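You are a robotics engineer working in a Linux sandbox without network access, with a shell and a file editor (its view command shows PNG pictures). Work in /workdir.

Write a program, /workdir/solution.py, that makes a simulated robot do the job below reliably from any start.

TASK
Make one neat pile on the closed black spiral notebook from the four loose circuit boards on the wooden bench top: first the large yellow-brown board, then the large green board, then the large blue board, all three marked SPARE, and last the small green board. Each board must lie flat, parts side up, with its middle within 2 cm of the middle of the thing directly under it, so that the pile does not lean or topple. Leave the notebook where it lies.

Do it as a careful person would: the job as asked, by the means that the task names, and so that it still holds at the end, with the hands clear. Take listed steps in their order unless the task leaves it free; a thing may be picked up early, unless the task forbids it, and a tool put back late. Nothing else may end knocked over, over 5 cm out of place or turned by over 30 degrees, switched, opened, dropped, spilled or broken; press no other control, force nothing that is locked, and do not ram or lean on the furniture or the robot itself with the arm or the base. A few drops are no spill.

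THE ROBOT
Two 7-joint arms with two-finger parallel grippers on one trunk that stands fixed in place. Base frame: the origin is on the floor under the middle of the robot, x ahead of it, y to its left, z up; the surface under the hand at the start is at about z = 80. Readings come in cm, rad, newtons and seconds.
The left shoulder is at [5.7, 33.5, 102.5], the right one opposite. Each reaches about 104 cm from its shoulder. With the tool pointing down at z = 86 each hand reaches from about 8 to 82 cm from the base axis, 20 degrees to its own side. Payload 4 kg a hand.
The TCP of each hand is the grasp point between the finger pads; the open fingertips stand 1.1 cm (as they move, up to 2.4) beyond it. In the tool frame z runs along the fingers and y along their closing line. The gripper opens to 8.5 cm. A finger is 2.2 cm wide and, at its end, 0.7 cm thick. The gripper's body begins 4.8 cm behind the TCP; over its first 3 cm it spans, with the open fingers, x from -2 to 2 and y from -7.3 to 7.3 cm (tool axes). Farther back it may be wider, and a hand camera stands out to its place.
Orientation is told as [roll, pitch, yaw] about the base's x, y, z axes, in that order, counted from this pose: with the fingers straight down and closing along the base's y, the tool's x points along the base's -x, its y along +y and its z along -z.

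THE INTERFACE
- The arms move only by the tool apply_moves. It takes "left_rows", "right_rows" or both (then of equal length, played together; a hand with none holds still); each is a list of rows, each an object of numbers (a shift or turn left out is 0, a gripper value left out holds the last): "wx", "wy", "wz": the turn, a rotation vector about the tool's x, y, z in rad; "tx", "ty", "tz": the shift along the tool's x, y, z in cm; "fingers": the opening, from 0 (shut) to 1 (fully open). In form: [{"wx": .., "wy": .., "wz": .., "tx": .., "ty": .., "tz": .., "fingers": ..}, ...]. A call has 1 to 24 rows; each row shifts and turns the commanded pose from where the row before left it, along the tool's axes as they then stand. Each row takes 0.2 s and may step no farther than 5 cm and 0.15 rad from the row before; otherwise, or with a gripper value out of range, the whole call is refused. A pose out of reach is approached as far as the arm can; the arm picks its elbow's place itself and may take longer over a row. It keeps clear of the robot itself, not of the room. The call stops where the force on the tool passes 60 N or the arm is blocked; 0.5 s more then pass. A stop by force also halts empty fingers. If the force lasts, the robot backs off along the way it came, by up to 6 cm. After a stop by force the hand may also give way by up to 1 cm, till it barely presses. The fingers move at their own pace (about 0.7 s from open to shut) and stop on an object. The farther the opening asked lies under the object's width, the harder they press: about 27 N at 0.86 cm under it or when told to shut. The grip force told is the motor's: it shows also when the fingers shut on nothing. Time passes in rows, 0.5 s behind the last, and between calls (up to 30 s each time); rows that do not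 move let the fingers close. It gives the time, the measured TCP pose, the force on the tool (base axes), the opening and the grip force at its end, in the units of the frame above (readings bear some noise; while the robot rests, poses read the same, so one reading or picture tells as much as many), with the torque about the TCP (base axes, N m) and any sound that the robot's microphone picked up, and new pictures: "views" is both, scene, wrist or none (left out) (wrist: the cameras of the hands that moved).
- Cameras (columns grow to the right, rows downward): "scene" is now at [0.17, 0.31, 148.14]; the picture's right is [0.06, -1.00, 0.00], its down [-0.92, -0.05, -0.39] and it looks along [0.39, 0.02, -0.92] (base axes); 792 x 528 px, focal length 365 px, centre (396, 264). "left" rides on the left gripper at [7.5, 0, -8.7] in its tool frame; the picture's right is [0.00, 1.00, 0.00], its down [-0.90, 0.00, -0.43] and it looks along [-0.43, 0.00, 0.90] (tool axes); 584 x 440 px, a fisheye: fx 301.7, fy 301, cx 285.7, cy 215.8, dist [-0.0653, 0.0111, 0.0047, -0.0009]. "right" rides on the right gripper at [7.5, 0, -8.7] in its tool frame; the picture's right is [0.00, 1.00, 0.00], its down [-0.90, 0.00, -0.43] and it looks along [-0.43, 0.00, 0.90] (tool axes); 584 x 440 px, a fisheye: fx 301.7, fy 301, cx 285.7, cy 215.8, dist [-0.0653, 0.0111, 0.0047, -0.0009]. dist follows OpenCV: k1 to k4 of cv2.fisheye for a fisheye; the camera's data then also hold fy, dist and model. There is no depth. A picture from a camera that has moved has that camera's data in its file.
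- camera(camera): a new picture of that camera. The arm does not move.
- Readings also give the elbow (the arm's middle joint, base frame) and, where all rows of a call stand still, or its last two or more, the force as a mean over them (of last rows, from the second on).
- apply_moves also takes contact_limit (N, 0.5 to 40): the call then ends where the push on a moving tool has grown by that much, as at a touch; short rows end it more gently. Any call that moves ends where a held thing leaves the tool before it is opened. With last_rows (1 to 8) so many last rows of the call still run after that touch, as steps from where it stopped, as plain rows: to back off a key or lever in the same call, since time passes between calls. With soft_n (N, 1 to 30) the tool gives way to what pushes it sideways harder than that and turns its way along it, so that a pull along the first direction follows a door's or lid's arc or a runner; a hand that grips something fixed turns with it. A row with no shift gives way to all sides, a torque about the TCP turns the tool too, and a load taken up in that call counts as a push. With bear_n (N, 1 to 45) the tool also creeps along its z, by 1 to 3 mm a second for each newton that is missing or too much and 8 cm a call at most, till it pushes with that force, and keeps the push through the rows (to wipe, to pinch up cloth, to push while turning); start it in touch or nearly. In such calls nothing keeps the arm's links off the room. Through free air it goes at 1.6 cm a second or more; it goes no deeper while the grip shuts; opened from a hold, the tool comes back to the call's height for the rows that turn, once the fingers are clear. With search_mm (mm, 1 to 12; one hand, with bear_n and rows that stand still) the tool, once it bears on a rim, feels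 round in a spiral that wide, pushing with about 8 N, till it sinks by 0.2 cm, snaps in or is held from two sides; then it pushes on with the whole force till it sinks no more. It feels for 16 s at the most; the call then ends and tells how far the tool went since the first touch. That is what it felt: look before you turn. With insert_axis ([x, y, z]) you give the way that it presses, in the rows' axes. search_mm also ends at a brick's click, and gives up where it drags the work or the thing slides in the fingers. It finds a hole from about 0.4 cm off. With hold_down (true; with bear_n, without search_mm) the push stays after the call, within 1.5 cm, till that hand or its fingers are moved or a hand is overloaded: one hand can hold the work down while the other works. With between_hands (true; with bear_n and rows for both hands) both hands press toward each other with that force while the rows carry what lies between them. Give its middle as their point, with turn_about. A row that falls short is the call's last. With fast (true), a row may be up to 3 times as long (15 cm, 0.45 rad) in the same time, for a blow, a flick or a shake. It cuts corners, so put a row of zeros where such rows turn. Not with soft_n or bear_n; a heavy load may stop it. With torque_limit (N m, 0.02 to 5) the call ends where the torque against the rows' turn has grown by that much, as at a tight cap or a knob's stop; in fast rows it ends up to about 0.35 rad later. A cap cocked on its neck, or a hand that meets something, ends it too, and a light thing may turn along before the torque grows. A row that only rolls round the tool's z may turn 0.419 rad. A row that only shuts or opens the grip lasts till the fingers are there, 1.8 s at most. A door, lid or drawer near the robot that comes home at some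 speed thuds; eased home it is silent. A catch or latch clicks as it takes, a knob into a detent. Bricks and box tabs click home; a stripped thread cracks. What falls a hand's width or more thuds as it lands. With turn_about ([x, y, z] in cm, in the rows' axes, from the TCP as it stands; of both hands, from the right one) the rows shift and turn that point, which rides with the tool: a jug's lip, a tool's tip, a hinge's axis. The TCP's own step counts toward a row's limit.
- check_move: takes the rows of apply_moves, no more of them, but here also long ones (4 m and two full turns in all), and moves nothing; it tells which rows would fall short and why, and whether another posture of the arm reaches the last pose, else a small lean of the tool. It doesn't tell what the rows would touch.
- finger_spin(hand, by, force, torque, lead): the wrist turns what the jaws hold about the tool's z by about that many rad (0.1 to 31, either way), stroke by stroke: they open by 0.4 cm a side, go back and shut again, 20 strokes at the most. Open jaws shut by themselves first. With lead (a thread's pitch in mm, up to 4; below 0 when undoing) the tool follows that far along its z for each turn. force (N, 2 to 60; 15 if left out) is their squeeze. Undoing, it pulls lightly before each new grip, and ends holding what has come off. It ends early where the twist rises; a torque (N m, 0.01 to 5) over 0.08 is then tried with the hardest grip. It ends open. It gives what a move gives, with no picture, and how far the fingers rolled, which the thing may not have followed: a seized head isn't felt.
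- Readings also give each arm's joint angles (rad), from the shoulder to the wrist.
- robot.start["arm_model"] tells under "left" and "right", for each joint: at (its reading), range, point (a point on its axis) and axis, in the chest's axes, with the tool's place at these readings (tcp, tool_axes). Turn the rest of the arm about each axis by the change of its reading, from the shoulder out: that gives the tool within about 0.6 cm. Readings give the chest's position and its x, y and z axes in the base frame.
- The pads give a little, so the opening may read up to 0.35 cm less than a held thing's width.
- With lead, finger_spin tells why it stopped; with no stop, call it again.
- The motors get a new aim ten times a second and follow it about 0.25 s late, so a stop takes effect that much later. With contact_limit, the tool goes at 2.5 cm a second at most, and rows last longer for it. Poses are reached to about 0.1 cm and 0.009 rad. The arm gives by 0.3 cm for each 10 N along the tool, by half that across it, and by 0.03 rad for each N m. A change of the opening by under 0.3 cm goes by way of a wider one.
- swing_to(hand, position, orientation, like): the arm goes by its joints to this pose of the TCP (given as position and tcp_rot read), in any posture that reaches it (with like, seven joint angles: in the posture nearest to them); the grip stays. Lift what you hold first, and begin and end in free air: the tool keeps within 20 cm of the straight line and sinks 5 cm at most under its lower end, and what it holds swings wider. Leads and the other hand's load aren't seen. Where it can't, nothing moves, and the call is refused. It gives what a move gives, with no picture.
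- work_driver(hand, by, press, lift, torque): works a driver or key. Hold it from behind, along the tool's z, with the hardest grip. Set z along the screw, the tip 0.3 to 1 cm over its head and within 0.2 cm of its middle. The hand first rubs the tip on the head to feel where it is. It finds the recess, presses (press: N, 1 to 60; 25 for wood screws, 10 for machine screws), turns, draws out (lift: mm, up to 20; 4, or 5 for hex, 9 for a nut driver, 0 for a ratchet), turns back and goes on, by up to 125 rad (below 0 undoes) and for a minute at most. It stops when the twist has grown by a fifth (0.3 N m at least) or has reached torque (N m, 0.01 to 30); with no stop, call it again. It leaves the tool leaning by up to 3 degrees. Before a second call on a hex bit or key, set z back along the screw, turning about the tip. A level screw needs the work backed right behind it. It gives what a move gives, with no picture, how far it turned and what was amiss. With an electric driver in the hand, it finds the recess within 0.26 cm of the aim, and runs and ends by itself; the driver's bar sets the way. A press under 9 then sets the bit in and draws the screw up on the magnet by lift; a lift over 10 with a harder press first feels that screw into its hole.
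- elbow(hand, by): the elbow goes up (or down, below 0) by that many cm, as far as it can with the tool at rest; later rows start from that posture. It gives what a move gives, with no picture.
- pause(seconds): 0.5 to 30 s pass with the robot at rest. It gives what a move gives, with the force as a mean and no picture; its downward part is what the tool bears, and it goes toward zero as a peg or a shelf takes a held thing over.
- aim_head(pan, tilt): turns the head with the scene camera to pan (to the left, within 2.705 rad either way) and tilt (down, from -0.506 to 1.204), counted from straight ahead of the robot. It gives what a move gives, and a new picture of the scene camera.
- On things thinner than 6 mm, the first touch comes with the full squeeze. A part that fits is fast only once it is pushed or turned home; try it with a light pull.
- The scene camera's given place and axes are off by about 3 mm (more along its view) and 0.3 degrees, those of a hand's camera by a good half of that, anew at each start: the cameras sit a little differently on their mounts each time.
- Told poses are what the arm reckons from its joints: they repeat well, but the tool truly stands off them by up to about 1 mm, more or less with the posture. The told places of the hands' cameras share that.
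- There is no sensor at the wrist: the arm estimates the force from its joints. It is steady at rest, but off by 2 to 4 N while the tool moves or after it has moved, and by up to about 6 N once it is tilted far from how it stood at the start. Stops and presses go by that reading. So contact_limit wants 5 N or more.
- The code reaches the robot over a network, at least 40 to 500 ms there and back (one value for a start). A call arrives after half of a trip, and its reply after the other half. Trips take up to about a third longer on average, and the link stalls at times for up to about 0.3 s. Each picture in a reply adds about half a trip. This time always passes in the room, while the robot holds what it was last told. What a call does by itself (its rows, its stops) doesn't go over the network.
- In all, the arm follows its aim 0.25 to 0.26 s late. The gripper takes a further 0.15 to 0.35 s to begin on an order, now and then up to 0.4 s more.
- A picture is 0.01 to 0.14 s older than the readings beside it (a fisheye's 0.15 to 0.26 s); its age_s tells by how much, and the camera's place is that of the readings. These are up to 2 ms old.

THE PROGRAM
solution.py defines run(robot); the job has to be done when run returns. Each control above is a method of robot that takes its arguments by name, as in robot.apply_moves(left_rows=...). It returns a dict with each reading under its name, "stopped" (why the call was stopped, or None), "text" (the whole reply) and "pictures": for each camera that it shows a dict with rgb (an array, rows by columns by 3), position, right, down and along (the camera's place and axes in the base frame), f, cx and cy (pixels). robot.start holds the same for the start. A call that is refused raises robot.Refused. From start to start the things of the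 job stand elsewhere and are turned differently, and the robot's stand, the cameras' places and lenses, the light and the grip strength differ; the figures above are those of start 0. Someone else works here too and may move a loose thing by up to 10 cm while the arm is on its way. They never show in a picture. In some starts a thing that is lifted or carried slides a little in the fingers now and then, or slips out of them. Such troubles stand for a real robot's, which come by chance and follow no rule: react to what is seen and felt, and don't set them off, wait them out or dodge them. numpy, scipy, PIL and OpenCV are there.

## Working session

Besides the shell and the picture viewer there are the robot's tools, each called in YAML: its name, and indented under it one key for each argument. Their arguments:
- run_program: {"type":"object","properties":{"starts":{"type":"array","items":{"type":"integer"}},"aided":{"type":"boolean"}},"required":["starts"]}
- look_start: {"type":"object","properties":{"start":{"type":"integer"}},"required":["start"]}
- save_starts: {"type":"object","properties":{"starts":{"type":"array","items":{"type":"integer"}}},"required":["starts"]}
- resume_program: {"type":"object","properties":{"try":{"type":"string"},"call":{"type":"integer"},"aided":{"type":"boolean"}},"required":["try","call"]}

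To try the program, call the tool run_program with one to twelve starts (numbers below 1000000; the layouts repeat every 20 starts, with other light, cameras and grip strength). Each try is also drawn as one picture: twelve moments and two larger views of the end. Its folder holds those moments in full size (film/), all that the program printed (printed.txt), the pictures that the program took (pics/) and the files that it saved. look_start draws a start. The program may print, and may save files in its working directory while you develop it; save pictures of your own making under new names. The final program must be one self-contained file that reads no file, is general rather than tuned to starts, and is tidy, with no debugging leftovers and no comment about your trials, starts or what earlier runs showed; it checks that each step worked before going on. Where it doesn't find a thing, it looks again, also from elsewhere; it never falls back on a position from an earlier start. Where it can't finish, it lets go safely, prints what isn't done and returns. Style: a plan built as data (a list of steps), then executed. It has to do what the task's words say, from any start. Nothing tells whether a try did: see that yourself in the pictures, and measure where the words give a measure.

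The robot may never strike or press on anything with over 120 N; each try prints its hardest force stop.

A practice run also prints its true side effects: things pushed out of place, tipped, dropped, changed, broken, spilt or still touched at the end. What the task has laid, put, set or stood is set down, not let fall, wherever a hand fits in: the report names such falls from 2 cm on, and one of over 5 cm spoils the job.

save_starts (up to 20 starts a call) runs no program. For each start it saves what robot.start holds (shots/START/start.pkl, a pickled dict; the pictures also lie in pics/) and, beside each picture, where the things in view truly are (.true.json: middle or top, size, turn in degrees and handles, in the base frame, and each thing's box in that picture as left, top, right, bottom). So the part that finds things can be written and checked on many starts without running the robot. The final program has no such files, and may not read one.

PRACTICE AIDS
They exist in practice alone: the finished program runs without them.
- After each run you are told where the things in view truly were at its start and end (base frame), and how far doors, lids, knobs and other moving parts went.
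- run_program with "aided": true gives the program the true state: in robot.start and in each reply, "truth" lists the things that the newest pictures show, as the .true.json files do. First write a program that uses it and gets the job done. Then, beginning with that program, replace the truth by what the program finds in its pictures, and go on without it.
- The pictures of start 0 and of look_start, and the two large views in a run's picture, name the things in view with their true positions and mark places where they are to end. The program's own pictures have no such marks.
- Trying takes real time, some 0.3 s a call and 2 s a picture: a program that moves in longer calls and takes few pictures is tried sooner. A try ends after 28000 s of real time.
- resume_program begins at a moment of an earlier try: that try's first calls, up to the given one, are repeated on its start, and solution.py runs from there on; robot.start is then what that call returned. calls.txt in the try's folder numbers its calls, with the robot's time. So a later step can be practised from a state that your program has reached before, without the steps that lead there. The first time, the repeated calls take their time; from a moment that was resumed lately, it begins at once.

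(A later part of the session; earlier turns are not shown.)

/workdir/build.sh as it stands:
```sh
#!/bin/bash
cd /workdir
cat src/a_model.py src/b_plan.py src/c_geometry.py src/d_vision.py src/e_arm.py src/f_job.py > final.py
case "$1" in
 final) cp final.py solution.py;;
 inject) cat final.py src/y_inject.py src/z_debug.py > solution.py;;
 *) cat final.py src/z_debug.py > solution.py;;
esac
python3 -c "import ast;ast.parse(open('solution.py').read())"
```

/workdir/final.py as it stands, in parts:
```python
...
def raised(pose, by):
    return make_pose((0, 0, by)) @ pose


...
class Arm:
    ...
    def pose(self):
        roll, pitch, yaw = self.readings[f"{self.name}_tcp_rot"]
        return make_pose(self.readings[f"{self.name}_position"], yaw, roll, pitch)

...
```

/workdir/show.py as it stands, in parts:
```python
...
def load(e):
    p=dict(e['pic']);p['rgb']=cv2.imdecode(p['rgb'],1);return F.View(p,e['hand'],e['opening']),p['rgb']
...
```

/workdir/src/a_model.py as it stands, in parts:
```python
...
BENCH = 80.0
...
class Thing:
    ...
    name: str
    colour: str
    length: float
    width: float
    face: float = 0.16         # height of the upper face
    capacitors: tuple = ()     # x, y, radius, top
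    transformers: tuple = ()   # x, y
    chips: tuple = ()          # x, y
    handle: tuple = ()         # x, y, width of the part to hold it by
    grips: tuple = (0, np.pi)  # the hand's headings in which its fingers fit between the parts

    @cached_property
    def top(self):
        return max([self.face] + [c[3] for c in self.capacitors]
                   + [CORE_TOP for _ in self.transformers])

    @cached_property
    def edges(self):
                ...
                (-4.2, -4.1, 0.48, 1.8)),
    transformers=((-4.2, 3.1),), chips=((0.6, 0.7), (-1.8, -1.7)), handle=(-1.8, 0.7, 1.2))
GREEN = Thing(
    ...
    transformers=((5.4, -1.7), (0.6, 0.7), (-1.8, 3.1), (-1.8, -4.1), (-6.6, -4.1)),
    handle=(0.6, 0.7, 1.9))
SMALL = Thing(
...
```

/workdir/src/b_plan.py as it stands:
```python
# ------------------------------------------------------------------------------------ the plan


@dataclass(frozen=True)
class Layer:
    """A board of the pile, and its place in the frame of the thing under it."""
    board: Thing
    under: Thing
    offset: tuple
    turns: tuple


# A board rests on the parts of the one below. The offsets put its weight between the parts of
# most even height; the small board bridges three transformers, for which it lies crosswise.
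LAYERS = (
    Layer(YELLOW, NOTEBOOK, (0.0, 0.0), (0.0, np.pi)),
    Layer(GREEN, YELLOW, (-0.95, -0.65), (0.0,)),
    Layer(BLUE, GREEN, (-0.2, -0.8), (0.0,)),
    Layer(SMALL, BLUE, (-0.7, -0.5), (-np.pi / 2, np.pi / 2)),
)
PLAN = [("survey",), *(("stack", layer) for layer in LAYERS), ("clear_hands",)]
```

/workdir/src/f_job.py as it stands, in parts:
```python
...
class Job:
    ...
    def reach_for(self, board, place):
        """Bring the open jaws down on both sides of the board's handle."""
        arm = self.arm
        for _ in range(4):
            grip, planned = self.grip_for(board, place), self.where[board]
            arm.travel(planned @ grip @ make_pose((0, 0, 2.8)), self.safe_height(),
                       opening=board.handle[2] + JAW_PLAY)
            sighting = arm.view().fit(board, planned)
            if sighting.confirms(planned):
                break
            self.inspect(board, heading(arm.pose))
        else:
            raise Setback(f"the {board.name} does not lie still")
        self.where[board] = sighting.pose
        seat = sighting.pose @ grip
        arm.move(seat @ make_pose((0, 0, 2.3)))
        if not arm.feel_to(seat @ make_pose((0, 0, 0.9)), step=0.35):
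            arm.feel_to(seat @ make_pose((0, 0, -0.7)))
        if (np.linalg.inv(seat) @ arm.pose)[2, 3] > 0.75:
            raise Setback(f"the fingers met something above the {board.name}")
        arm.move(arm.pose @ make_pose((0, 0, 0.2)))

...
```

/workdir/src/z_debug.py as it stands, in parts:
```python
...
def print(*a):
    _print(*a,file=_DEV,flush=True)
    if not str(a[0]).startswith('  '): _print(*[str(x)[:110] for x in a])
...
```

run_program:
  starts: [52,53,54,55,56,57,58,59]
  aided: true

```text
start 52: the program ran to its end; ended at 212 s after 129 calls; force stops 0; side effects: none; picture: runs/015_start52/film.png
truly, at the start (base frame, cm): spare circuit board middle [46.5, -15.9, 80.9], turned 90.0 degrees; notebook middle [41.1, 4.4, 80.6], turned 92.0 degrees; spare circuit board middle [45.3, 31.6, 80.9], turned 90.0 degrees; spare circuit board middle [51.2, 49.5, 80.9], turned 90.0 degrees; scrap circuit board middle [47.4, -32.7, 80.8], turned 90.0 degrees; wall mount rail middle [66.8, 29.0, 82.8], turned 92.0 degrees; aa battery middle [48.5, 73.0, 80.7], turned 100.0 degrees; long screwdriver middle [67.8, -0.4, 83.2], turned 91.0 degrees; clear fuse middle [55.0, 75.5, 80.3], turned 115.0 degrees; spares drawer middle [46.7, -2.7, 66.3], slid to 0.0 (shut 0.0, open 28.0); tool drawer middle [46.7, 59.7, 66.3], slid to -0.0 (shut 0.0, open 28.0); mains lead plug middle [38.4, 75.1, 84.2], turned 90.0 degrees; aa battery middle [66.0, 76.5, 80.7], turned 165.0 degrees; plastic bag middle [83.9, 64.9, 80.4]
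truly, at the end (base frame, cm): spare circuit board middle [41.1, 4.5, 82.2], turned 92.0 degrees; notebook middle [41.1, 4.4, 80.6], turned 92.0 degrees; spare circuit board middle [40.1, 3.9, 83.9], turned 92.0 degrees; spare circuit board middle [39.8, 3.2, 85.6], turned 92.0 degrees; scrap circuit board middle [39.2, 2.6, 87.2], turned 2.0 degrees; wall mount rail middle [66.8, 29.0, 82.8], turned 92.0 degrees; screw dish middle [63.5, -49.6, 81.0], turned 90.0 degrees; long screwdriver middle [67.8, -0.4, 83.2], turned 91.0 degrees; repair slip middle [79.0, -48.5, 80.1], its own corners [[81.1, -54.6, 80.0], [85.4, -48.4, 80.0], [76.8, -42.4, 80.0], [72.6, -48.6, 80.0]], 100% lying open
truly, parts that move: spares drawer slides from 0 (shut) to 280 (open) mm: 0 at the start, 0 to 0 on the way, 0 at the end; tool drawer slides from 0 (shut) to 280 (open) mm: -0 at the start, -0 to -0 on the way, -0 at the end; test socket switch turns from -12 (shut) to 12 (open) degrees: -12 at the start, -12 to -12 on the way, -12 at the end
Setback: the fingers met something above the large blue board
The four boards are piled on the notebook.
END 0.10 t0 z82.2 | 1.17 t2 z83.9 | 0.76 t1 z85.6 | 0.85 t1 z87.2

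start 53: the program ran to its end; ended at 153 s after 118 calls; force stops 0; side effects: none; picture: runs/015_start53/film.png
truly, at the start (base frame, cm): spare circuit board middle [48.3, -25.8, 80.9], turned 90.0 degrees; notebook middle [45.7, -5.0, 80.6], turned 93.0 degrees; spare circuit board middle [47.7, 10.6, 80.9], turned 90.0 degrees; spare circuit board middle [51.4, 31.9, 80.9], turned 90.0 degrees; scrap circuit board middle [46.4, -49.7, 80.8], turned 90.0 degrees; wall mount rail middle [71.8, 19.0, 82.8], turned 92.0 degrees; long screwdriver middle [72.8, -10.4, 83.2], turned 91.0 degrees; spares drawer middle [51.7, -12.7, 66.3], slid to 0.0 (shut 0.0, open 28.0)
truly, at the end (base frame, cm): spare circuit board middle [45.7, -4.9, 82.2], turned 93.0 degrees; notebook middle [45.7, -5.0, 80.6], turned 93.0 degrees; spare circuit board middle [44.8, -5.6, 83.9], turned 93.0 degrees; spare circuit board middle [44.7, -6.4, 85.6], turned 93.0 degrees; scrap circuit board middle [44.1, -7.0, 87.2], turned 3.0 degrees; mains lead plug middle [43.4, 65.1, 84.2], turned 90.0 degrees; wall mount rail middle [71.8, 19.0, 82.8], turned 92.0 degrees; aa battery middle [53.5, 63.0, 80.7], turned 100.0 degrees; long screwdriver middle [72.8, -10.4, 83.2], turned 91.0 degrees; screw dish middle [68.5, -59.6, 81.0], turned 90.0 degrees; clear fuse middle [60.0, 65.5, 80.3], turned 115.0 degrees; tool drawer middle [51.6, 49.7, 66.3], slid to -0.0 (shut 0.0, open 28.0); test socket switch middle [42.9, 73.1, 83.7], turned to -12.0 degrees (shut -12.0, open 12.0)
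truly, parts that move: spares drawer slides from 0 (shut) to 280 (open) mm: 0 at the start, 0 to 0 on the way, 0 at the end; tool drawer slides from 0 (shut) to 280 (open) mm: -0 at the start, -0 to -0 on the way, -0 at the end; test socket switch turns from -12 (shut) to 12 (open) degrees: -12 at the start, -12 to -12 on the way, -12 at the end
The four boards are piled on the notebook.
END 0.10 t0 z82.2 | 1.14 t2 z83.9 | 0.81 t1 z85.6 | 0.85 t1 z87.2

start 54: the program ran to its end; ended at 198 s after 115 calls; force stops 0; side effects: none; picture: runs/015_start54/film.png
truly, at the start (base frame, cm): spare circuit board middle [51.4, -12.4, 80.9], turned 90.0 degrees; notebook middle [51.0, 5.0, 80.6], turned 90.0 degrees; spare circuit board middle [50.8, 21.8, 80.9], turned 90.0 degrees; spare circuit board middle [52.4, 43.3, 80.9], turned 90.0 degrees; scrap circuit board middle [51.3, -29.8, 80.8], turned 90.0 degrees; long screwdriver middle [72.8, -0.4, 83.2], turned 91.0 degrees; wall mount rail middle [71.8, 29.0, 82.8], turned 92.0 degrees; spares drawer middle [51.7, -2.7, 66.3], slid to 0.0 (shut 0.0, open 28.0)
truly, at the end (base frame, cm): spare circuit board middle [51.1, 5.1, 82.2], turned 90.0 degrees; notebook middle [51.0, 5.0, 80.6], turned 90.0 degrees; spare circuit board middle [50.1, 4.3, 83.9], turned 90.0 degrees; spare circuit board middle [49.9, 3.5, 85.6], turned 90.0 degrees; scrap circuit board middle [49.2, 2.8, 87.2], turned -180.0 degrees; wall mount rail middle [71.8, 29.0, 82.8], turned 92.0 degrees; screw dish middle [68.5, -49.6, 81.0], turned 90.0 degrees; long screwdriver middle [72.8, -0.4, 83.2], turned 91.0 degrees
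truly, parts that move: spares drawer slides from 0 (shut) to 280 (open) mm: 0 at the start, 0 to 0 on the way, 0 at the end; tool drawer slides from 0 (shut) to 280 (open) mm: -0 at the start, -0 to -0 on the way, -0 at the end; test socket switch turns from -12 (shut) to 12 (open) degrees: -12 at the start, -12 to -12 on the way, -12 at the end
The four boards are piled on the notebook.
END 0.14 t0 z82.2 | 1.28 t2 z83.9 | 0.82 t1 z85.6 | 0.99 t1 z87.2

start 55: the program ran to its end; ended at 208 s after 158 calls; force stops 0; side effects: none; picture: runs/015_start55/film.png
truly, at the start (base frame, cm): spare circuit board middle [52.4, -24.7, 80.9], turned 90.0 degrees; notebook middle [47.7, 0.0, 80.6], turned -76.0 degrees; spare circuit board middle [45.1, 24.9, 80.9], turned 90.0 degrees; spare circuit board middle [54.7, 37.1, 80.9], turned 90.0 degrees; scrap circuit board middle [52.0, -37.0, 80.8], turned 90.0 degrees; wall mount rail middle [71.8, 24.0, 82.8], turned 92.0 degrees; long screwdriver middle [72.8, -5.4, 83.2], turned 91.0 degrees
truly, at the end (base frame, cm): spare circuit board middle [47.8, -0.2, 82.2], turned 103.0 degrees; notebook middle [47.7, 0.0, 80.6], turned -76.0 degrees; spare circuit board middle [47.0, -1.1, 83.9], turned 103.0 degrees; spare circuit board middle [47.0, -1.8, 85.6], turned 103.0 degrees; scrap circuit board middle [46.5, -2.5, 87.2], turned 12.0 degrees; wall mount rail middle [71.8, 24.0, 82.8], turned 92.0 degrees; screw dish middle [68.5, -54.6, 81.0], turned 90.0 degrees; long screwdriver middle [72.8, -5.4, 83.2], turned 91.0 degrees; mains lead plug middle [43.4, 70.1, 84.2], turned 90.0 degrees; aa battery middle [53.5, 68.0, 80.7], turned 100.0 degrees
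truly, parts that move: spares drawer slides from 0 (shut) to 280 (open) mm: 0 at the start, 0 to 0 on the way, 0 at the end; tool drawer slides from 0 (shut) to 280 (open) mm: -0 at the start, -0 to -0 on the way, -0 at the end; test socket switch turns from -12 (shut) to 12 (open) degrees: -12 at the start, -12 to -12 on the way, -12 at the end
Setback: stopped in row 10 (right hand): the held thing left the tool; the commanded pose is now the measured 
Setback: stopped in row 11 (right hand): the held thing left the tool; the commanded pose is now the measured 
The four boards are piled on the notebook.
END 0.22 t0 z82.2 | 1.20 t2 z83.9 | 0.70 t1 z85.6 | 0.86 t1 z87.2

start 56: the program ran to its end; ended at 226 s after 140 calls; force stops 0; side effects: none; picture: runs/015_start56/film.png
truly, at the start (base frame, cm): spare circuit board middle [34.9, -14.1, 80.9], turned 90.0 degrees; notebook middle [40.7, 7.7, 80.6], turned -118.0 degrees; spare circuit board middle [40.4, 31.0, 80.9], turned 90.0 degrees; spare circuit board middle [33.9, 47.5, 80.9], turned 90.0 degrees; scrap circuit board middle [50.0, -26.2, 80.8], turned 90.0 degrees; wall mount rail middle [61.8, 29.0, 82.8], turned 92.0 degrees; long screwdriver middle [62.8, -0.4, 83.2], turned 91.0 degrees; spares drawer middle [41.7, -2.7, 66.3], slid to 0.0 (shut 0.0, open 28.0); aa battery middle [43.5, 73.0, 80.7], turned 100.0 degrees; mains lead plug middle [33.4, 75.1, 84.2], turned 90.0 degrees; clear fuse middle [50.0, 75.5, 80.3], turned 115.0 degrees; tool drawer middle [41.7, 59.7, 66.3], slid to -0.0 (shut 0.0, open 28.0); aa battery middle [61.0, 76.5, 80.7], turned 165.0 degrees
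truly, at the end (base frame, cm): spare circuit board middle [40.4, 7.5, 82.2], turned 62.0 degrees; notebook middle [40.7, 7.7, 80.6], turned -118.0 degrees; spare circuit board middle [39.4, 7.3, 83.9], turned 62.0 degrees; spare circuit board middle [38.9, 6.7, 85.6], turned 62.0 degrees; scrap circuit board middle [38.2, 6.7, 87.2], turned 151.0 degrees; wall mount rail middle [61.8, 29.0, 82.8], turned 92.0 degrees; screw dish middle [58.5, -49.6, 81.0], turned 90.0 degrees; long screwdriver middle [62.8, -0.4, 83.2], turned 91.0 degrees; repair slip middle [74.0, -48.5, 80.1], its own corners [[76.1, -54.6, 80.0], [80.4, -48.4, 80.0], [71.8, -42.4, 80.0], [67.6, -48.6, 80.0]], 100% lying open; mount bolt middle [79.5, -32.5, 82.4], turned 70.0 degrees; mount bolt middle [82.5, -34.0, 82.4], turned 165.0 degrees
truly, parts that move: spares drawer slides from 0 (shut) to 280 (open) mm: 0 at the start, 0 to 0 on the way, 0 at the end; tool drawer slides from 0 (shut) to 280 (open) mm: -0 at the start, -0 to -0 on the way, -0 at the end; test socket switch turns from -12 (shut) to 12 (open) degrees: -12 at the start, -12 to -12 on the way, -12 at the end
Setback: stopped in row 10 (right hand): the held thing left the tool; the commanded pose is now the measured 
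The four boards are piled on the notebook.
END 0.36 t0 z82.2 | 1.02 t2 z83.9 | 0.78 t1 z85.6 | 0.70 t1 z87.2

start 57: the program ran to its end; ended at 180 s after 117 calls; force stops 0; side effects: none; picture: runs/015_start57/film.png
truly, at the start (base frame, cm): spare circuit board middle [43.1, -27.8, 80.9], turned 90.0 degrees; notebook middle [41.0, -2.7, 80.6], turned 100.0 degrees; spare circuit board middle [36.2, 13.7, 80.9], turned 90.0 degrees; spare circuit board middle [43.3, 51.7, 80.9], turned 90.0 degrees; scrap circuit board middle [31.7, -49.0, 80.8], turned 90.0 degrees; long screwdriver middle [62.8, -5.4, 83.2], turned 91.0 degrees; wall mount rail middle [61.8, 24.0, 82.8], turned 92.0 degrees; spares drawer middle [41.7, -7.7, 66.3], slid to 0.0 (shut 0.0, open 28.0); mount bolt middle [79.5, -37.5, 82.4], turned 70.0 degrees; mount bolt middle [82.5, -39.0, 82.4], turned 165.0 degrees; television middle [88.8, 5.0, 85.2], turned 90.0 degrees; foam sheet middle [89.5, 0.2, 81.0], turned 90.0 degrees; screw dish middle [58.5, -54.6, 81.0], turned 90.0 degrees
truly, at the end (base frame, cm): spare circuit board middle [41.0, -2.5, 82.2], turned 99.0 degrees; notebook middle [41.0, -2.7, 80.6], turned 100.0 degrees; spare circuit board middle [40.2, -3.3, 83.9], turned 99.0 degrees; spare circuit board middle [40.1, -4.2, 85.6], turned 98.0 degrees; scrap circuit board middle [39.5, -4.8, 87.2], turned 8.0 degrees; wall mount rail middle [61.8, 24.0, 82.8], turned 92.0 degrees; screw dish middle [58.5, -54.6, 81.0], turned 90.0 degrees; long screwdriver middle [62.8, -5.4, 83.2], turned 91.0 degrees; mount bolt middle [79.5, -37.5, 82.4], turned 70.0 degrees; repair slip middle [74.0, -53.5, 80.1], its own corners [[76.2, -59.6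, 80.0], [80.5, -53.4, 80.0], [71.9, -47.4, 80.0], [67.6, -53.5, 80.0]], 100% lying open; aa battery middle [43.5, 68.0, 80.7], turned 100.0 degrees; mount bolt middle [82.5, -39.0, 82.4], turned 165.0 degrees; mains lead plug middle [33.4, 70.1, 84.2], turned 90.0 degrees; clear fuse middle [50.0, 70.5, 80.3], turned 115.0 degrees
truly, parts that move: spares drawer slides from 0 (shut) to 280 (open) mm: 0 at the start, 0 to 0 on the way, 0 at the end; tool drawer slides from 0 (shut) to 280 (open) mm: -0 at the start, -0 to -0 on the way, -0 at the end; test socket switch turns from -12 (shut) to 12 (open) degrees: -12 at the start, -12 to -12 on the way, -12 at the end
The four boards are piled on the notebook.
END 0.20 t0 z82.2 | 1.13 t2 z83.9 | 0.91 t1 z85.6 | 0.85 t1 z87.2

start 58: the program ran to its end; ended at 185 s after 114 calls; force stops 0; side effects: none; picture: runs/015_start58/film.png
truly, at the start (base frame, cm): spare circuit board middle [39.3, -15.3, 80.9], turned 90.0 degrees; notebook middle [41.9, 5.8, 80.6], turned -53.0 degrees; spare circuit board middle [44.2, 29.4, 80.9], turned 90.0 degrees; spare circuit board middle [47.1, 51.3, 80.9], turned 90.0 degrees; scrap circuit board middle [53.4, -42.6, 80.8], turned 90.0 degrees; wall mount rail middle [66.8, 24.0, 82.8], turned 92.0 degrees; long screwdriver middle [67.8, -5.4, 83.2], turned 91.0 degrees; aa battery middle [48.5, 68.0, 80.7], turned 100.0 degrees; mains lead plug middle [38.4, 70.1, 84.2], turned 90.0 degrees; clear fuse middle [55.0, 70.5, 80.3], turned 115.0 degrees; spares drawer middle [46.7, -7.7, 66.3], slid to 0.0 (shut 0.0, open 28.0); tool drawer middle [46.6, 54.7, 66.3], slid to -0.0 (shut 0.0, open 28.0)
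truly, at the end (base frame, cm): spare circuit board middle [42.0, 5.7, 82.2], turned 127.0 degrees; notebook middle [41.9, 5.8, 80.6], turned -53.0 degrees; spare circuit board middle [41.7, 4.6, 83.9], turned 127.0 degrees; spare circuit board middle [41.9, 3.8, 85.6], turned 127.0 degrees; scrap circuit board middle [41.6, 2.8, 87.2], turned 37.0 degrees; wall mount rail middle [66.8, 24.0, 82.8], turned 92.0 degrees; screw dish middle [63.5, -54.6, 81.0], turned 90.0 degrees; long screwdriver middle [67.8, -5.4, 83.2], turned 91.0 degrees; aa battery middle [48.5, 68.0, 80.7], turned 100.0 degrees; mains lead plug middle [38.4, 70.1, 84.2], turned 90.0 degrees; mount bolt middle [84.5, -37.5, 82.4], turned 70.0 degrees
truly, parts that move: spares drawer slides from 0 (shut) to 280 (open) mm: 0 at the start, 0 to 0 on the way, 0 at the end; tool drawer slides from 0 (shut) to 280 (open) mm: -0 at the start, -0 to -0 on the way, -0 at the end; test socket switch turns from -12 (shut) to 12 (open) degrees: -12 at the start, -12 to -12 on the way, -12 at the end
The four boards are piled on the notebook.
END 0.14 t0 z82.2 | 1.14 t2 z83.9 | 0.82 t1 z85.6 | 1.04 t1 z87.2

start 59: the program ran to its end; ended at 205 s after 122 calls; force stops 0; side effects: none; picture: runs/015_start59/film.png
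truly, at the start (base frame, cm): spare circuit board middle [42.2, -24.3, 80.9], turned 90.0 degrees; notebook middle [35.4, -2.3, 80.6], turned 30.0 degrees; spare circuit board middle [42.4, 18.5, 80.9], turned 90.0 degrees; spare circuit board middle [34.1, 57.9, 80.9], turned 90.0 degrees; scrap circuit board middle [38.4, -42.3, 80.8], turned 90.0 degrees; long screwdriver middle [62.8, -5.4, 83.2], turned 91.0 degrees; wall mount rail middle [61.8, 24.0, 82.8], turned 92.0 degrees; spares drawer middle [41.7, -7.7, 66.3], slid to 0.0 (shut 0.0, open 28.0)
truly, at the end (base frame, cm): spare circuit board middle [35.5, -2.1, 82.2], turned 30.0 degrees; notebook middle [35.4, -2.3, 80.6], turned 30.0 degrees; spare circuit board middle [34.5, -1.6, 83.9], turned 29.0 degrees; spare circuit board middle [33.8, -1.8, 85.6], turned 29.0 degrees; scrap circuit board middle [33.2, -1.4, 87.2], turned 119.0 degrees; wall mount rail middle [61.8, 24.0, 82.8], turned 92.0 degrees; screw dish middle [58.5, -54.6, 81.0], turned 90.0 degrees; long screwdriver middle [62.8, -5.4, 83.2], turned 91.0 degrees; repair slip middle [74.0, -53.5, 80.1], its own corners [[76.2, -59.6, 80.0], [80.5, -53.4, 80.0], [71.9, -47.4, 80.0], [67.6, -53.5, 80.0]], 100% lying open; aa battery middle [43.5, 68.0, 80.7], turned 100.0 degrees; mains lead plug middle [33.4, 70.1, 84.2], turned 90.0 degrees; clear fuse middle [50.0, 70.5, 80.3], turned 115.0 degrees
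truly, parts that move: spares drawer slides from 0 (shut) to 280 (open) mm: 0 at the start, 0 to 0 on the way, 0 at the end; tool drawer slides from 0 (shut) to 280 (open) mm: -0 at the start, -0 to -0 on the way, -0 at the end; test socket switch turns from -12 (shut) to 12 (open) degrees: -12 at the start, -12 to -12 on the way, -12 at the end
The four boards are piled on the notebook.
END 0.22 t0 z82.2 | 1.12 t2 z83.9 | 0.73 t1 z85.6 | 0.72 t1 z87.2
```

```bash
cd /workdir && grep -n -B14 -A14 "Setback" runs/015_start52/dev.txt | cut -c1-170; python3 stats.py 015; cat show.py
```

```text
28-  v16 c49 t87 in_hand/_inh   green  seen 0.61 o 0.94 p 0.82 @ 44.8  31.8 82.86    0 t0.6 err -0.51  0.06  0.12 yaw  0.1 tilt 0.6/0
29-  hold large green handle at -0.02 0.04 -0.05 tilt 0.5 yaw 0.1 w 0.91
30-  v17 c51 t89 in_hand/_inh   green  seen 0.59 o 0.96 p 0.78 @ 39.6  18.2 82.85    0 t0.2 err -0.47  0.09  0.21 yaw  0.1 tilt 0.2/0
31-  hold large green handle at -0.05 0.02 0.02 tilt 0.3 yaw 0.0 w 0.91
32-  v18 c53 t92 in_hand/_inh   green  seen 0.61 o 0.94 p 0.83 @ 39.6   3.9 85.02    2 t0.5 err -0.48 -0.00  0.18 yaw  0.4 tilt 0.5/1
33-  hold large green handle at 0.00 0.05 0.01 tilt 0.8 yaw 0.3 w 0.91
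34-  v19 c56 t97 in_hand/_inh   green  seen 0.59 o 0.92 p 0.80 @ 39.6   4.0 83.25    2 t1.1 err -0.46  0.07  0.21 yaw  0.1 tilt 1.1/2
35-  hold large green handle at 0.01 0.07 0.03 tilt 0.4 yaw 0.0 w 0.91
36-  v20 c61 t103 spot/inspect   green  seen 1.00 o 0.99 p 1.00 @ 39.5   4.0 83.10    2 t2.3 err -0.54  0.11  0.06 yaw  0.0 tilt 2.3/2
37-  v20 c61 t103 check_base/stack yello  seen 1.00 o 0.94 p 0.28 @ 39.6   4.1 83.59    2 t1.6 err -0.46  0.19  0.59 yaw  0.4 tilt 1.6/2
38-  rim large yello shift 0.00 err -0.56  0.13  0.27 yaw  0.3 tilt 0.7/0
39-  v21 c63 t104 spot/inspect   green  seen 1.00 o 1.00 p 0.95 @ 39.6   4.0 83.19    2 t2.7 err -0.54  0.10  0.15 yaw  0.0 tilt 2.7/2
40-  v22 c65 t108 spot/inspect   blue   seen 1.00 o 0.99 p 0.89 @ 50.6  49.6 80.11    0 t0.3 err -0.58  0.11  0.08 yaw  0.1 tilt 0.3/0
41-  v23 c67 t110 reach_for/pick_up blue   seen 0.72 o 0.94 p 0.87 @ 50.7  49.6 80.16    0 t0.3 err -0.52  0.10  0.13 yaw  0.1 tilt 0.3/0
42:Setback: the fingers met something above the large blue board
43-  rest left True [-0.822, 0.511, -1.239, 1.417, 0.482, 1.543, 2.758] None
44-  v24 c74 t123 spot/inspect   green  seen 1.00 o 1.00 p 0.98 @ 39.5   4.0 83.17    2 t2.6 err -0.54  0.09  0.13 yaw  0.0 tilt 2.6/2
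45-  v25 c76 t127 spot/inspect   blue   seen 1.00 o 0.99 p 0.91 @ 50.6  49.6 80.12    0 t0.1 err -0.58  0.11  0.10 yaw  0.1 tilt 0.1/0
46-  v26 c78 t129 reach_for/pick_up blue   seen 0.73 o 0.94 p 0.87 @ 50.7  49.6 80.14    0 t0.3 err -0.52  0.09  0.11 yaw  0.0 tilt 0.3/0
47-  v27 c83 t137 pick_up/transfer blue   seen 0.60 o 0.89 p 0.87 @ 50.7  49.6 80.13    0 t0.4 err -0.52  0.09  0.10 yaw  0.1 tilt 0.4/0
48-  v28 c86 t140 in_hand/_inh   blue   seen 0.61 o 0.89 p 0.87 @ 50.7  49.7 82.85    0 t0.3 err -0.51  0.07  0.12 yaw  0.1 tilt 0.3/0
49-  hold large blue  handle at -0.00 0.05 -0.03 tilt 0.2 yaw 0.1 w 1.88
50-  v29 c88 t144 in_hand/_inh   blue   seen 0.61 o 0.89 p 0.85 @ 39.5  18.2 82.84    0 t0.3 err -0.48  0.11  0.12 yaw  0.3 tilt 0.3/0
51-  hold large blue  handle at -0.00 0.06 -0.01 tilt 0.2 yaw 0.2 w 1.88
52-  v30 c90 t147 in_hand/_inh   blue   seen 0.61 o 0.89 p 0.87 @ 39.4   3.2 86.58    2 t0.6 err -0.48  0.10  0.15 yaw  0.3 tilt 0.6/0
53-  hold large blue  handle at 0.00 0.10 0.00 tilt 0.2 yaw 0.4 w 1.88
54-  v31 c93 t152 in_hand/_inh   blue   seen 0.61 o 0.91 p 0.87 @ 39.4   3.2 84.89    2 t0.3 err -0.53  0.15  0.16 yaw -0.1 tilt 0.3/1
55-  hold large blue  handle at -0.01 0.09 0.01 tilt 0.4 yaw 0.3 w 1.88
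56-  v32 c98 t158 spot/inspect   blue   seen 1.00 o 0.99 p 0.90 @ 39.2   3.3 84.90    2 t0.8 err -0.54  0.08  0.18 yaw  0.2 tilt 0.8/1
015_start53 hold small green handle at -0.02 -0.11 -0.27 tilt 4.0 yaw -0.4 w 1.89
015_start53 hold small green handle at -0.05 -0.05 -0.24 tilt 4.9 yaw 0.4 w 1.89
015_start54 ('11', 'search', 'noteb') [0.43, 0.84, 0.67, 24.43, 28.01, 0.02, -87.4, 0.0, 0.0]
015_start59 hold small green handle at 0.15 0.11 -0.71 tilt 4.9 yaw 180.0 w 1.87
015_start59 hold small green handle at 0.07 0.16 -0.56 tilt 5.2 yaw -179.6 w 1.87
015_start59 ('13', 'reach_for', 'green') [0.68, 0.53, 0.42, -5.25, 0.1, -0.36, -0.1, 2.3, 0.0]
('check_base', 'blue') 8 seen 1.00 o 0.93 p 0.69 xy 0.33 z 0.22 tilt 0.4
('in_hand', 'blue') 32 seen 0.55 o 0.85 p 0.79 xy 0.55 z 0.78 tilt 1.0
('in_hand', 'green') 32 seen 0.55 o 0.92 p 0.76 xy 0.51 z 0.81 tilt 1.1
('in_hand', 'small') 34 seen 0.48 o 0.95 p 0.76 xy 0.42 z 0.28 tilt 2.5
('in_hand', 'yello') 31 seen 0.50 o 0.91 p 0.76 xy 0.44 z 0.25 tilt 0.8
('pick_up', 'blue') 8 seen 0.52 o 0.67 p 0.74 xy 0.53 z 0.58 tilt 0.4
('pick_up', 'green') 8 seen 0.55 o 0.63 p 0.84 xy 0.50 z 0.59 tilt 0.4
('pick_up', 'small') 10 seen 0.72 o 0.91 p 0.73 xy 0.44 z 0.25 tilt 1.6
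('pick_up', 'yello') 9 seen 0.50 o 0.98 p 0.86 xy 0.40 z 0.25 tilt 0.5
('reach_for', 'blue') 9 seen 0.67 o 0.84 p 0.70 xy 0.53 z 0.57 tilt 0.4
('reach_for', 'green') 8 seen 0.67 o 0.78 p 0.90 xy 0.52 z 0.60 tilt 0.3
('reach_for', 'small') 10 seen 0.77 o 0.99 p 0.65 xy 0.45 z 0.26 tilt 1.8
('reach_for', 'yello') 9 seen 0.61 o 0.96 p 0.87 xy 0.41 z 0.22 tilt 0.5
('search', 'green') 1 seen 0.67 o 1.00 p 0.94 xy 0.24 z 0.26 tilt 0.2
('search', 'noteb') 9 seen 0.43 o 0.76 p 0.60 xy 37.17 z 0.02 tilt 0.0
('search', 'small') 1 seen 1.00 o 0.93 p 0.68 xy 0.36 z 0.12 tilt 0.4
('spot', 'blue') 27 seen 0.91 o 0.94 p 0.82 xy 0.59 z 0.72 tilt 0.7
('spot', 'green') 26 seen 1.00 o 0.84 p 0.89 xy 0.58 z 0.76 tilt 1.1
('spot', 'noteb') 17 seen 0.67 o 0.76 p 0.60 xy 0.28 z 0.03 tilt 0.0
('spot', 'small') 18 seen 1.00 o 0.90 p 0.68 xy 0.36 z 0.28 tilt 2.2
('spot', 'yello') 25 seen 1.00 o 0.99 p 0.97 xy 0.56 z 0.64 tilt 0.7
import pickle,sys,importlib.util,numpy as np,cv2
from PIL import Image
sys.path.insert(0,'/workdir')
import final as F
TH={t.name:t for t in (F.NOTEBOOK,F.YELLOW,F.GREEN,F.BLUE,F.SMALL)}
def load(e):
    p=dict(e['pic']);p['rgb']=cv2.imdecode(p['rgb'],1);return F.View(p,e['hand'],e['opening']),p['rgb']
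def draw(v,rgb,thing,pose):
    im=cv2.resize(rgb,None,fx=1.3,fy=1.3); fr=cv2.resize(v.free,im.shape[1::-1])
    cs,_=cv2.findContours((fr>.5).astype(np.uint8),cv2.RETR_LIST,cv2.CHAIN_APPROX_NONE); cv2.drawContours(im,cs,-1,(0,255,255),1)
    if thing is not None:
        for q in v.project(F.apply(pose,thing.edges[0])): cv2.circle(im,(int(q[0]*1.3+.65),int(q[1]*1.3+.65)),1,(255,0,0),-1)
    return cv2.resize(im,(700,527),interpolation=cv2.INTER_AREA)
def sheet(ims,out='pics/b.png'):
    n=2 if len(ims)<=4 else 3
    while len(ims)%n: ims.append(ims[0]*0)
    im=np.vstack([np.hstack(ims[i:i+n]) for i in range(0,len(ims),n)])
    if n==3: im=cv2.resize(im,None,fx=.75,fy=.75,interpolation=cv2.INTER_AREA)
    Image.fromarray(im).save(out)
if __name__=='__main__':
    L=pickle.load(open(f'runs/{sys.argv[1]}/log.pkl','rb')); ims=[]
    for i in sys.argv[2:]:
        e=L[int(i)]; v,rgb=load(e); f=e['fits'][0] if e['fits'] else None
        ims.append(draw(v,rgb,TH[f[0]] if f else None,f[4] if f else None))
    sheet(ims)
```

View /workdir/runs/015_start52/film.png

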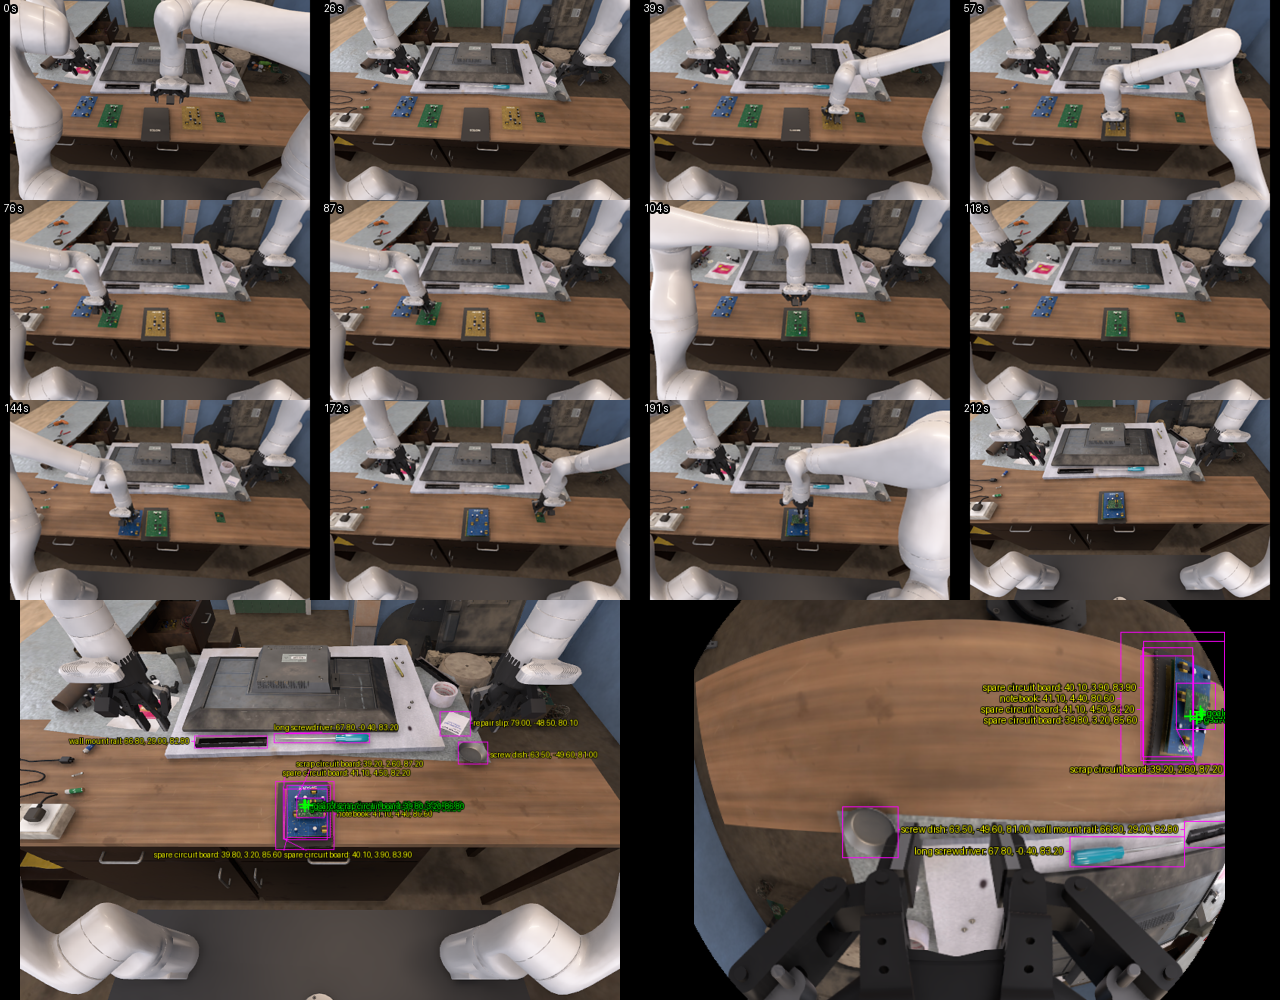

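```bash
cd /workdir && sed -n 66,86p runs/015_start52/calls.txt | cut -c1-260; python3 show.py 015_start52 22 23 26 27
```

```text
66 110.5 s apply_moves
67 110.8 s camera
68 112.0 s apply_moves
69 113.8 s apply_moves
70 115.5 s apply_moves
71 118.0 s apply_moves
72 119.9 s swing_to
73 122.9 s apply_moves
74 123.1 s camera
75 126.8 s apply_moves
76 127.1 s camera
77 129.0 s apply_moves
78 129.2 s camera
79 130.6 s apply_moves
80 132.1 s apply_moves
81 135.6 s apply_moves
82 136.7 s apply_moves
83 136.9 s camera
84 138.4 s apply_moves
85 140.2 s apply_moves
86 140.4 s camera
```

View /workdir/pics/b.png

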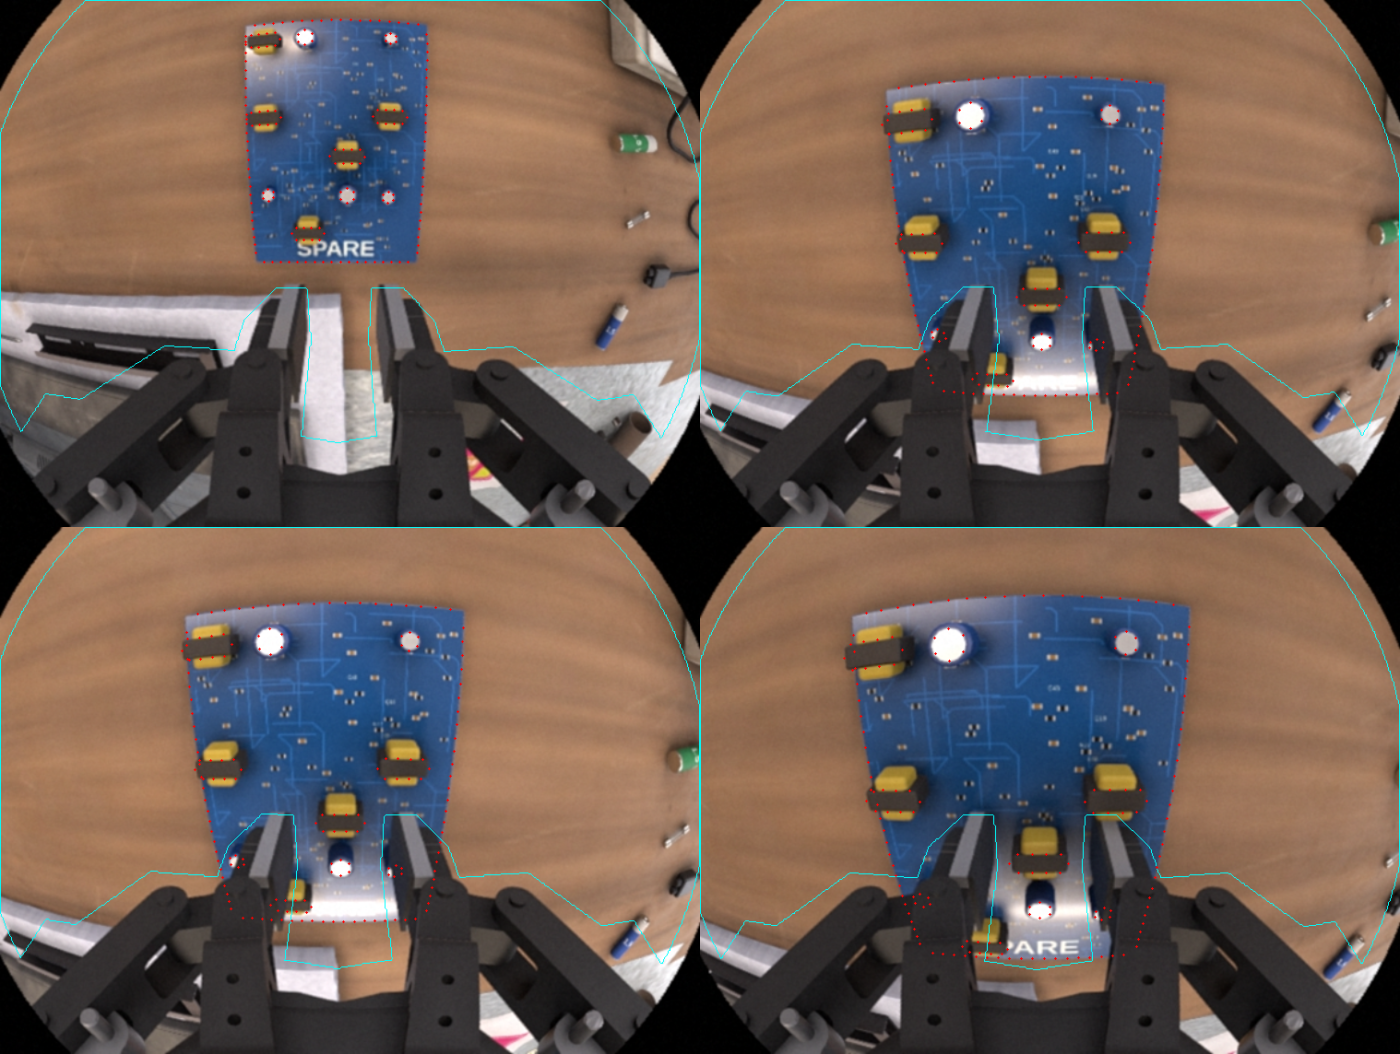

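```bash
cd /workdir && cat > bias.py <<'E'
import sys,glob,re,pickle,numpy as np,collections
rows=[];touch=collections.defaultdict(list)
for f in sorted(glob.glob('runs/0*_start*/dev.txt')):
    try: L=pickle.load(open(f.replace('dev.txt','log.pkl'),'rb'))
    except Exception: continue
    per=collections.defaultdict(list)
    for l in open(f):
        m=re.match(r'  v(\d+) c\d+ t\d+ (\S+) +(\w+) +seen (\S+) o (\S+) p (\S+) @ *(\S+) +(\S+) +(\S+) .*err +(\S+) +(\S+) +(\S+) yaw +(\S+) tilt (\S+)/(\d+)',l)
        if not m or not m[2].startswith('pick_up'): continue
        e=L[int(m[1])]; H=e['hand']; err=np.array([float(m[i]) for i in (10,11,12)])
        if np.linalg.norm(err)>2: continue
        ztrue=float(m[9])-err[2]
        touch[m[3]].append((H[2,3]-0.2-2.58-ztrue, H[2,3]-0.2-2.58-float(m[9])))
        per[m[3]].append(H[:3,:3].T@err)
    st=f.split('/')[1].split('start')[1]
    for k in ('yello','blue'):
        if per[k]: rows.append((int(st),k,*per[k][0]))
d={(r[0],r[1]):r[2:] for r in rows}
a=np.array(list(d.values())); print(len(a),'mean',a.mean(0).round(2),'sd',a.std(0).round(2),'min',a.min(0).round(2),'max',a.max(0).round(2)); print(np.corrcoef(a.T).round(2))
for k,v in touch.items():
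    v=np.array(v); print(k,len(v),'true touch: mean %.2f sd %.2f min %.2f max %.2f | as reckoned: mean %.2f sd %.2f min %.2f max %.2f'%(v[:,0].mean(),v[:,0].std(),v[:,0].min(),v[:,0].max(),v[:,1].mean(),v[:,1].std(),v[:,1].min(),v[:,1].max()))
print(np.sort(a[:,2]).round(2))
E
python3 bias.py
```

```text
90 mean [-0.02 -0.04 -0.02] sd [0.16 0.12 0.22] min [-0.52 -0.34 -0.58] max [0.36 0.25 0.52]
[[ 1.    0.01 -0.29]
 [ 0.01  1.    0.04]
 [-0.29  0.04  1.  ]]
yello 63 true touch: mean 0.17 sd 0.04 min 0.05 max 0.24 | as reckoned: mean 0.05 sd 0.17 min -0.29 max 0.42
green 64 true touch: mean -0.05 sd 0.06 min -0.36 max 0.02 | as reckoned: mean 0.11 sd 0.19 min -0.32 max 0.61
blue 67 true touch: mean -0.12 sd 0.09 min -0.54 max -0.01 | as reckoned: mean 0.05 sd 0.20 min -0.64 max 0.55
small 76 true touch: mean 0.00 sd 0.14 min -1.03 max 0.26 | as reckoned: mean -0.00 sd 0.25 min -1.45 max 0.56
[-0.58 -0.48 -0.39 -0.39 -0.38 -0.34 -0.33 -0.32 -0.32 -0.31 -0.28 -0.28
 -0.26 -0.25 -0.24 -0.22 -0.22 -0.22 -0.22 -0.22 -0.21 -0.18 -0.18 -0.17
 -0.16 -0.14 -0.12 -0.12 -0.1  -0.1  -0.09 -0.08 -0.08 -0.08 -0.07 -0.07
 -0.06 -0.06 -0.06 -0.06 -0.05 -0.04 -0.04 -0.04 -0.03 -0.01 -0.01 -0.
  0.01  0.01  0.02  0.02  0.03  0.03  0.03  0.04  0.06  0.07  0.07  0.07
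  0.07  0.08  0.09  0.1   0.11  0.11  0.13  0.15  0.16  0.17  0.18  0.18
  0.19  0.2   0.22  0.22  0.23  0.23  0.24  0.25  0.26  0.28  0.29  0.3
  0.31  0.33  0.36  0.41  0.43  0.52]
```

```bash
cd /workdir && python3 - <<'E'
p='src/a_model.py'
s=open(p).read()
for old,new in [
 ("    handle: tuple = ()         # x, y, width of the part to hold it by\n",
  "    handle: tuple = ()         # x, y of the jaws' middle, width of the part between them\n"),
 ("handle=(-1.8, 0.7, 1.2))","handle=(-1.6, 0.7, 1.2))"),
 ("handle=(0.6, 0.7, 1.9))","handle=(0.8, 0.7, 1.9))")]:
    assert s.count(old)==1,old
    s=s.replace(old,new)
open(p,'w').write(s)
p='src/f_job.py'
s=open(p).read()
old="        seat = sighting.pose @ grip\n"
new="        seat = raised(sighting.pose @ grip, max(0.0, BENCH - sighting.pose[2, 3]))\n"
assert s.count(old)==1
s=s.replace(old,new)
open(p,'w').write(s)
E
./build.sh
cat >> bias.py <<'E'
for i,n in ((0,'x'),(1,'y'),(2,'z')):
    o=sorted(d.items(),key=lambda kv:kv[1][i]); print(n,[(k,round(v[i],2)) for k,v in o[:3]+o[-3:]])
E
python3 bias.py | tail -3
```

```text
x [((52, 'blue'), np.float64(-0.52)), ((29, 'yello'), np.float64(-0.4)), ((17, 'blue'), np.float64(-0.3)), ((57, 'yello'), np.float64(0.26)), ((47, 'yello'), np.float64(0.33)), ((56, 'blue'), np.float64(0.36))]
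y [((58, 'yello'), np.float64(-0.34)), ((48, 'blue'), np.float64(-0.33)), ((14, 'blue'), np.float64(-0.28)), ((12, 'blue'), np.float64(0.21)), ((9, 'yello'), np.float64(0.22)), ((14, 'yello'), np.float64(0.25))]
z [((54, 'blue'), np.float64(-0.58)), ((45, 'blue'), np.float64(-0.48)), ((7, 'blue'), np.float64(-0.39)), ((18, 'yello'), np.float64(0.41)), ((43, 'yello'), np.float64(0.43)), ((28, 'yello'), np.float64(0.52))]
```

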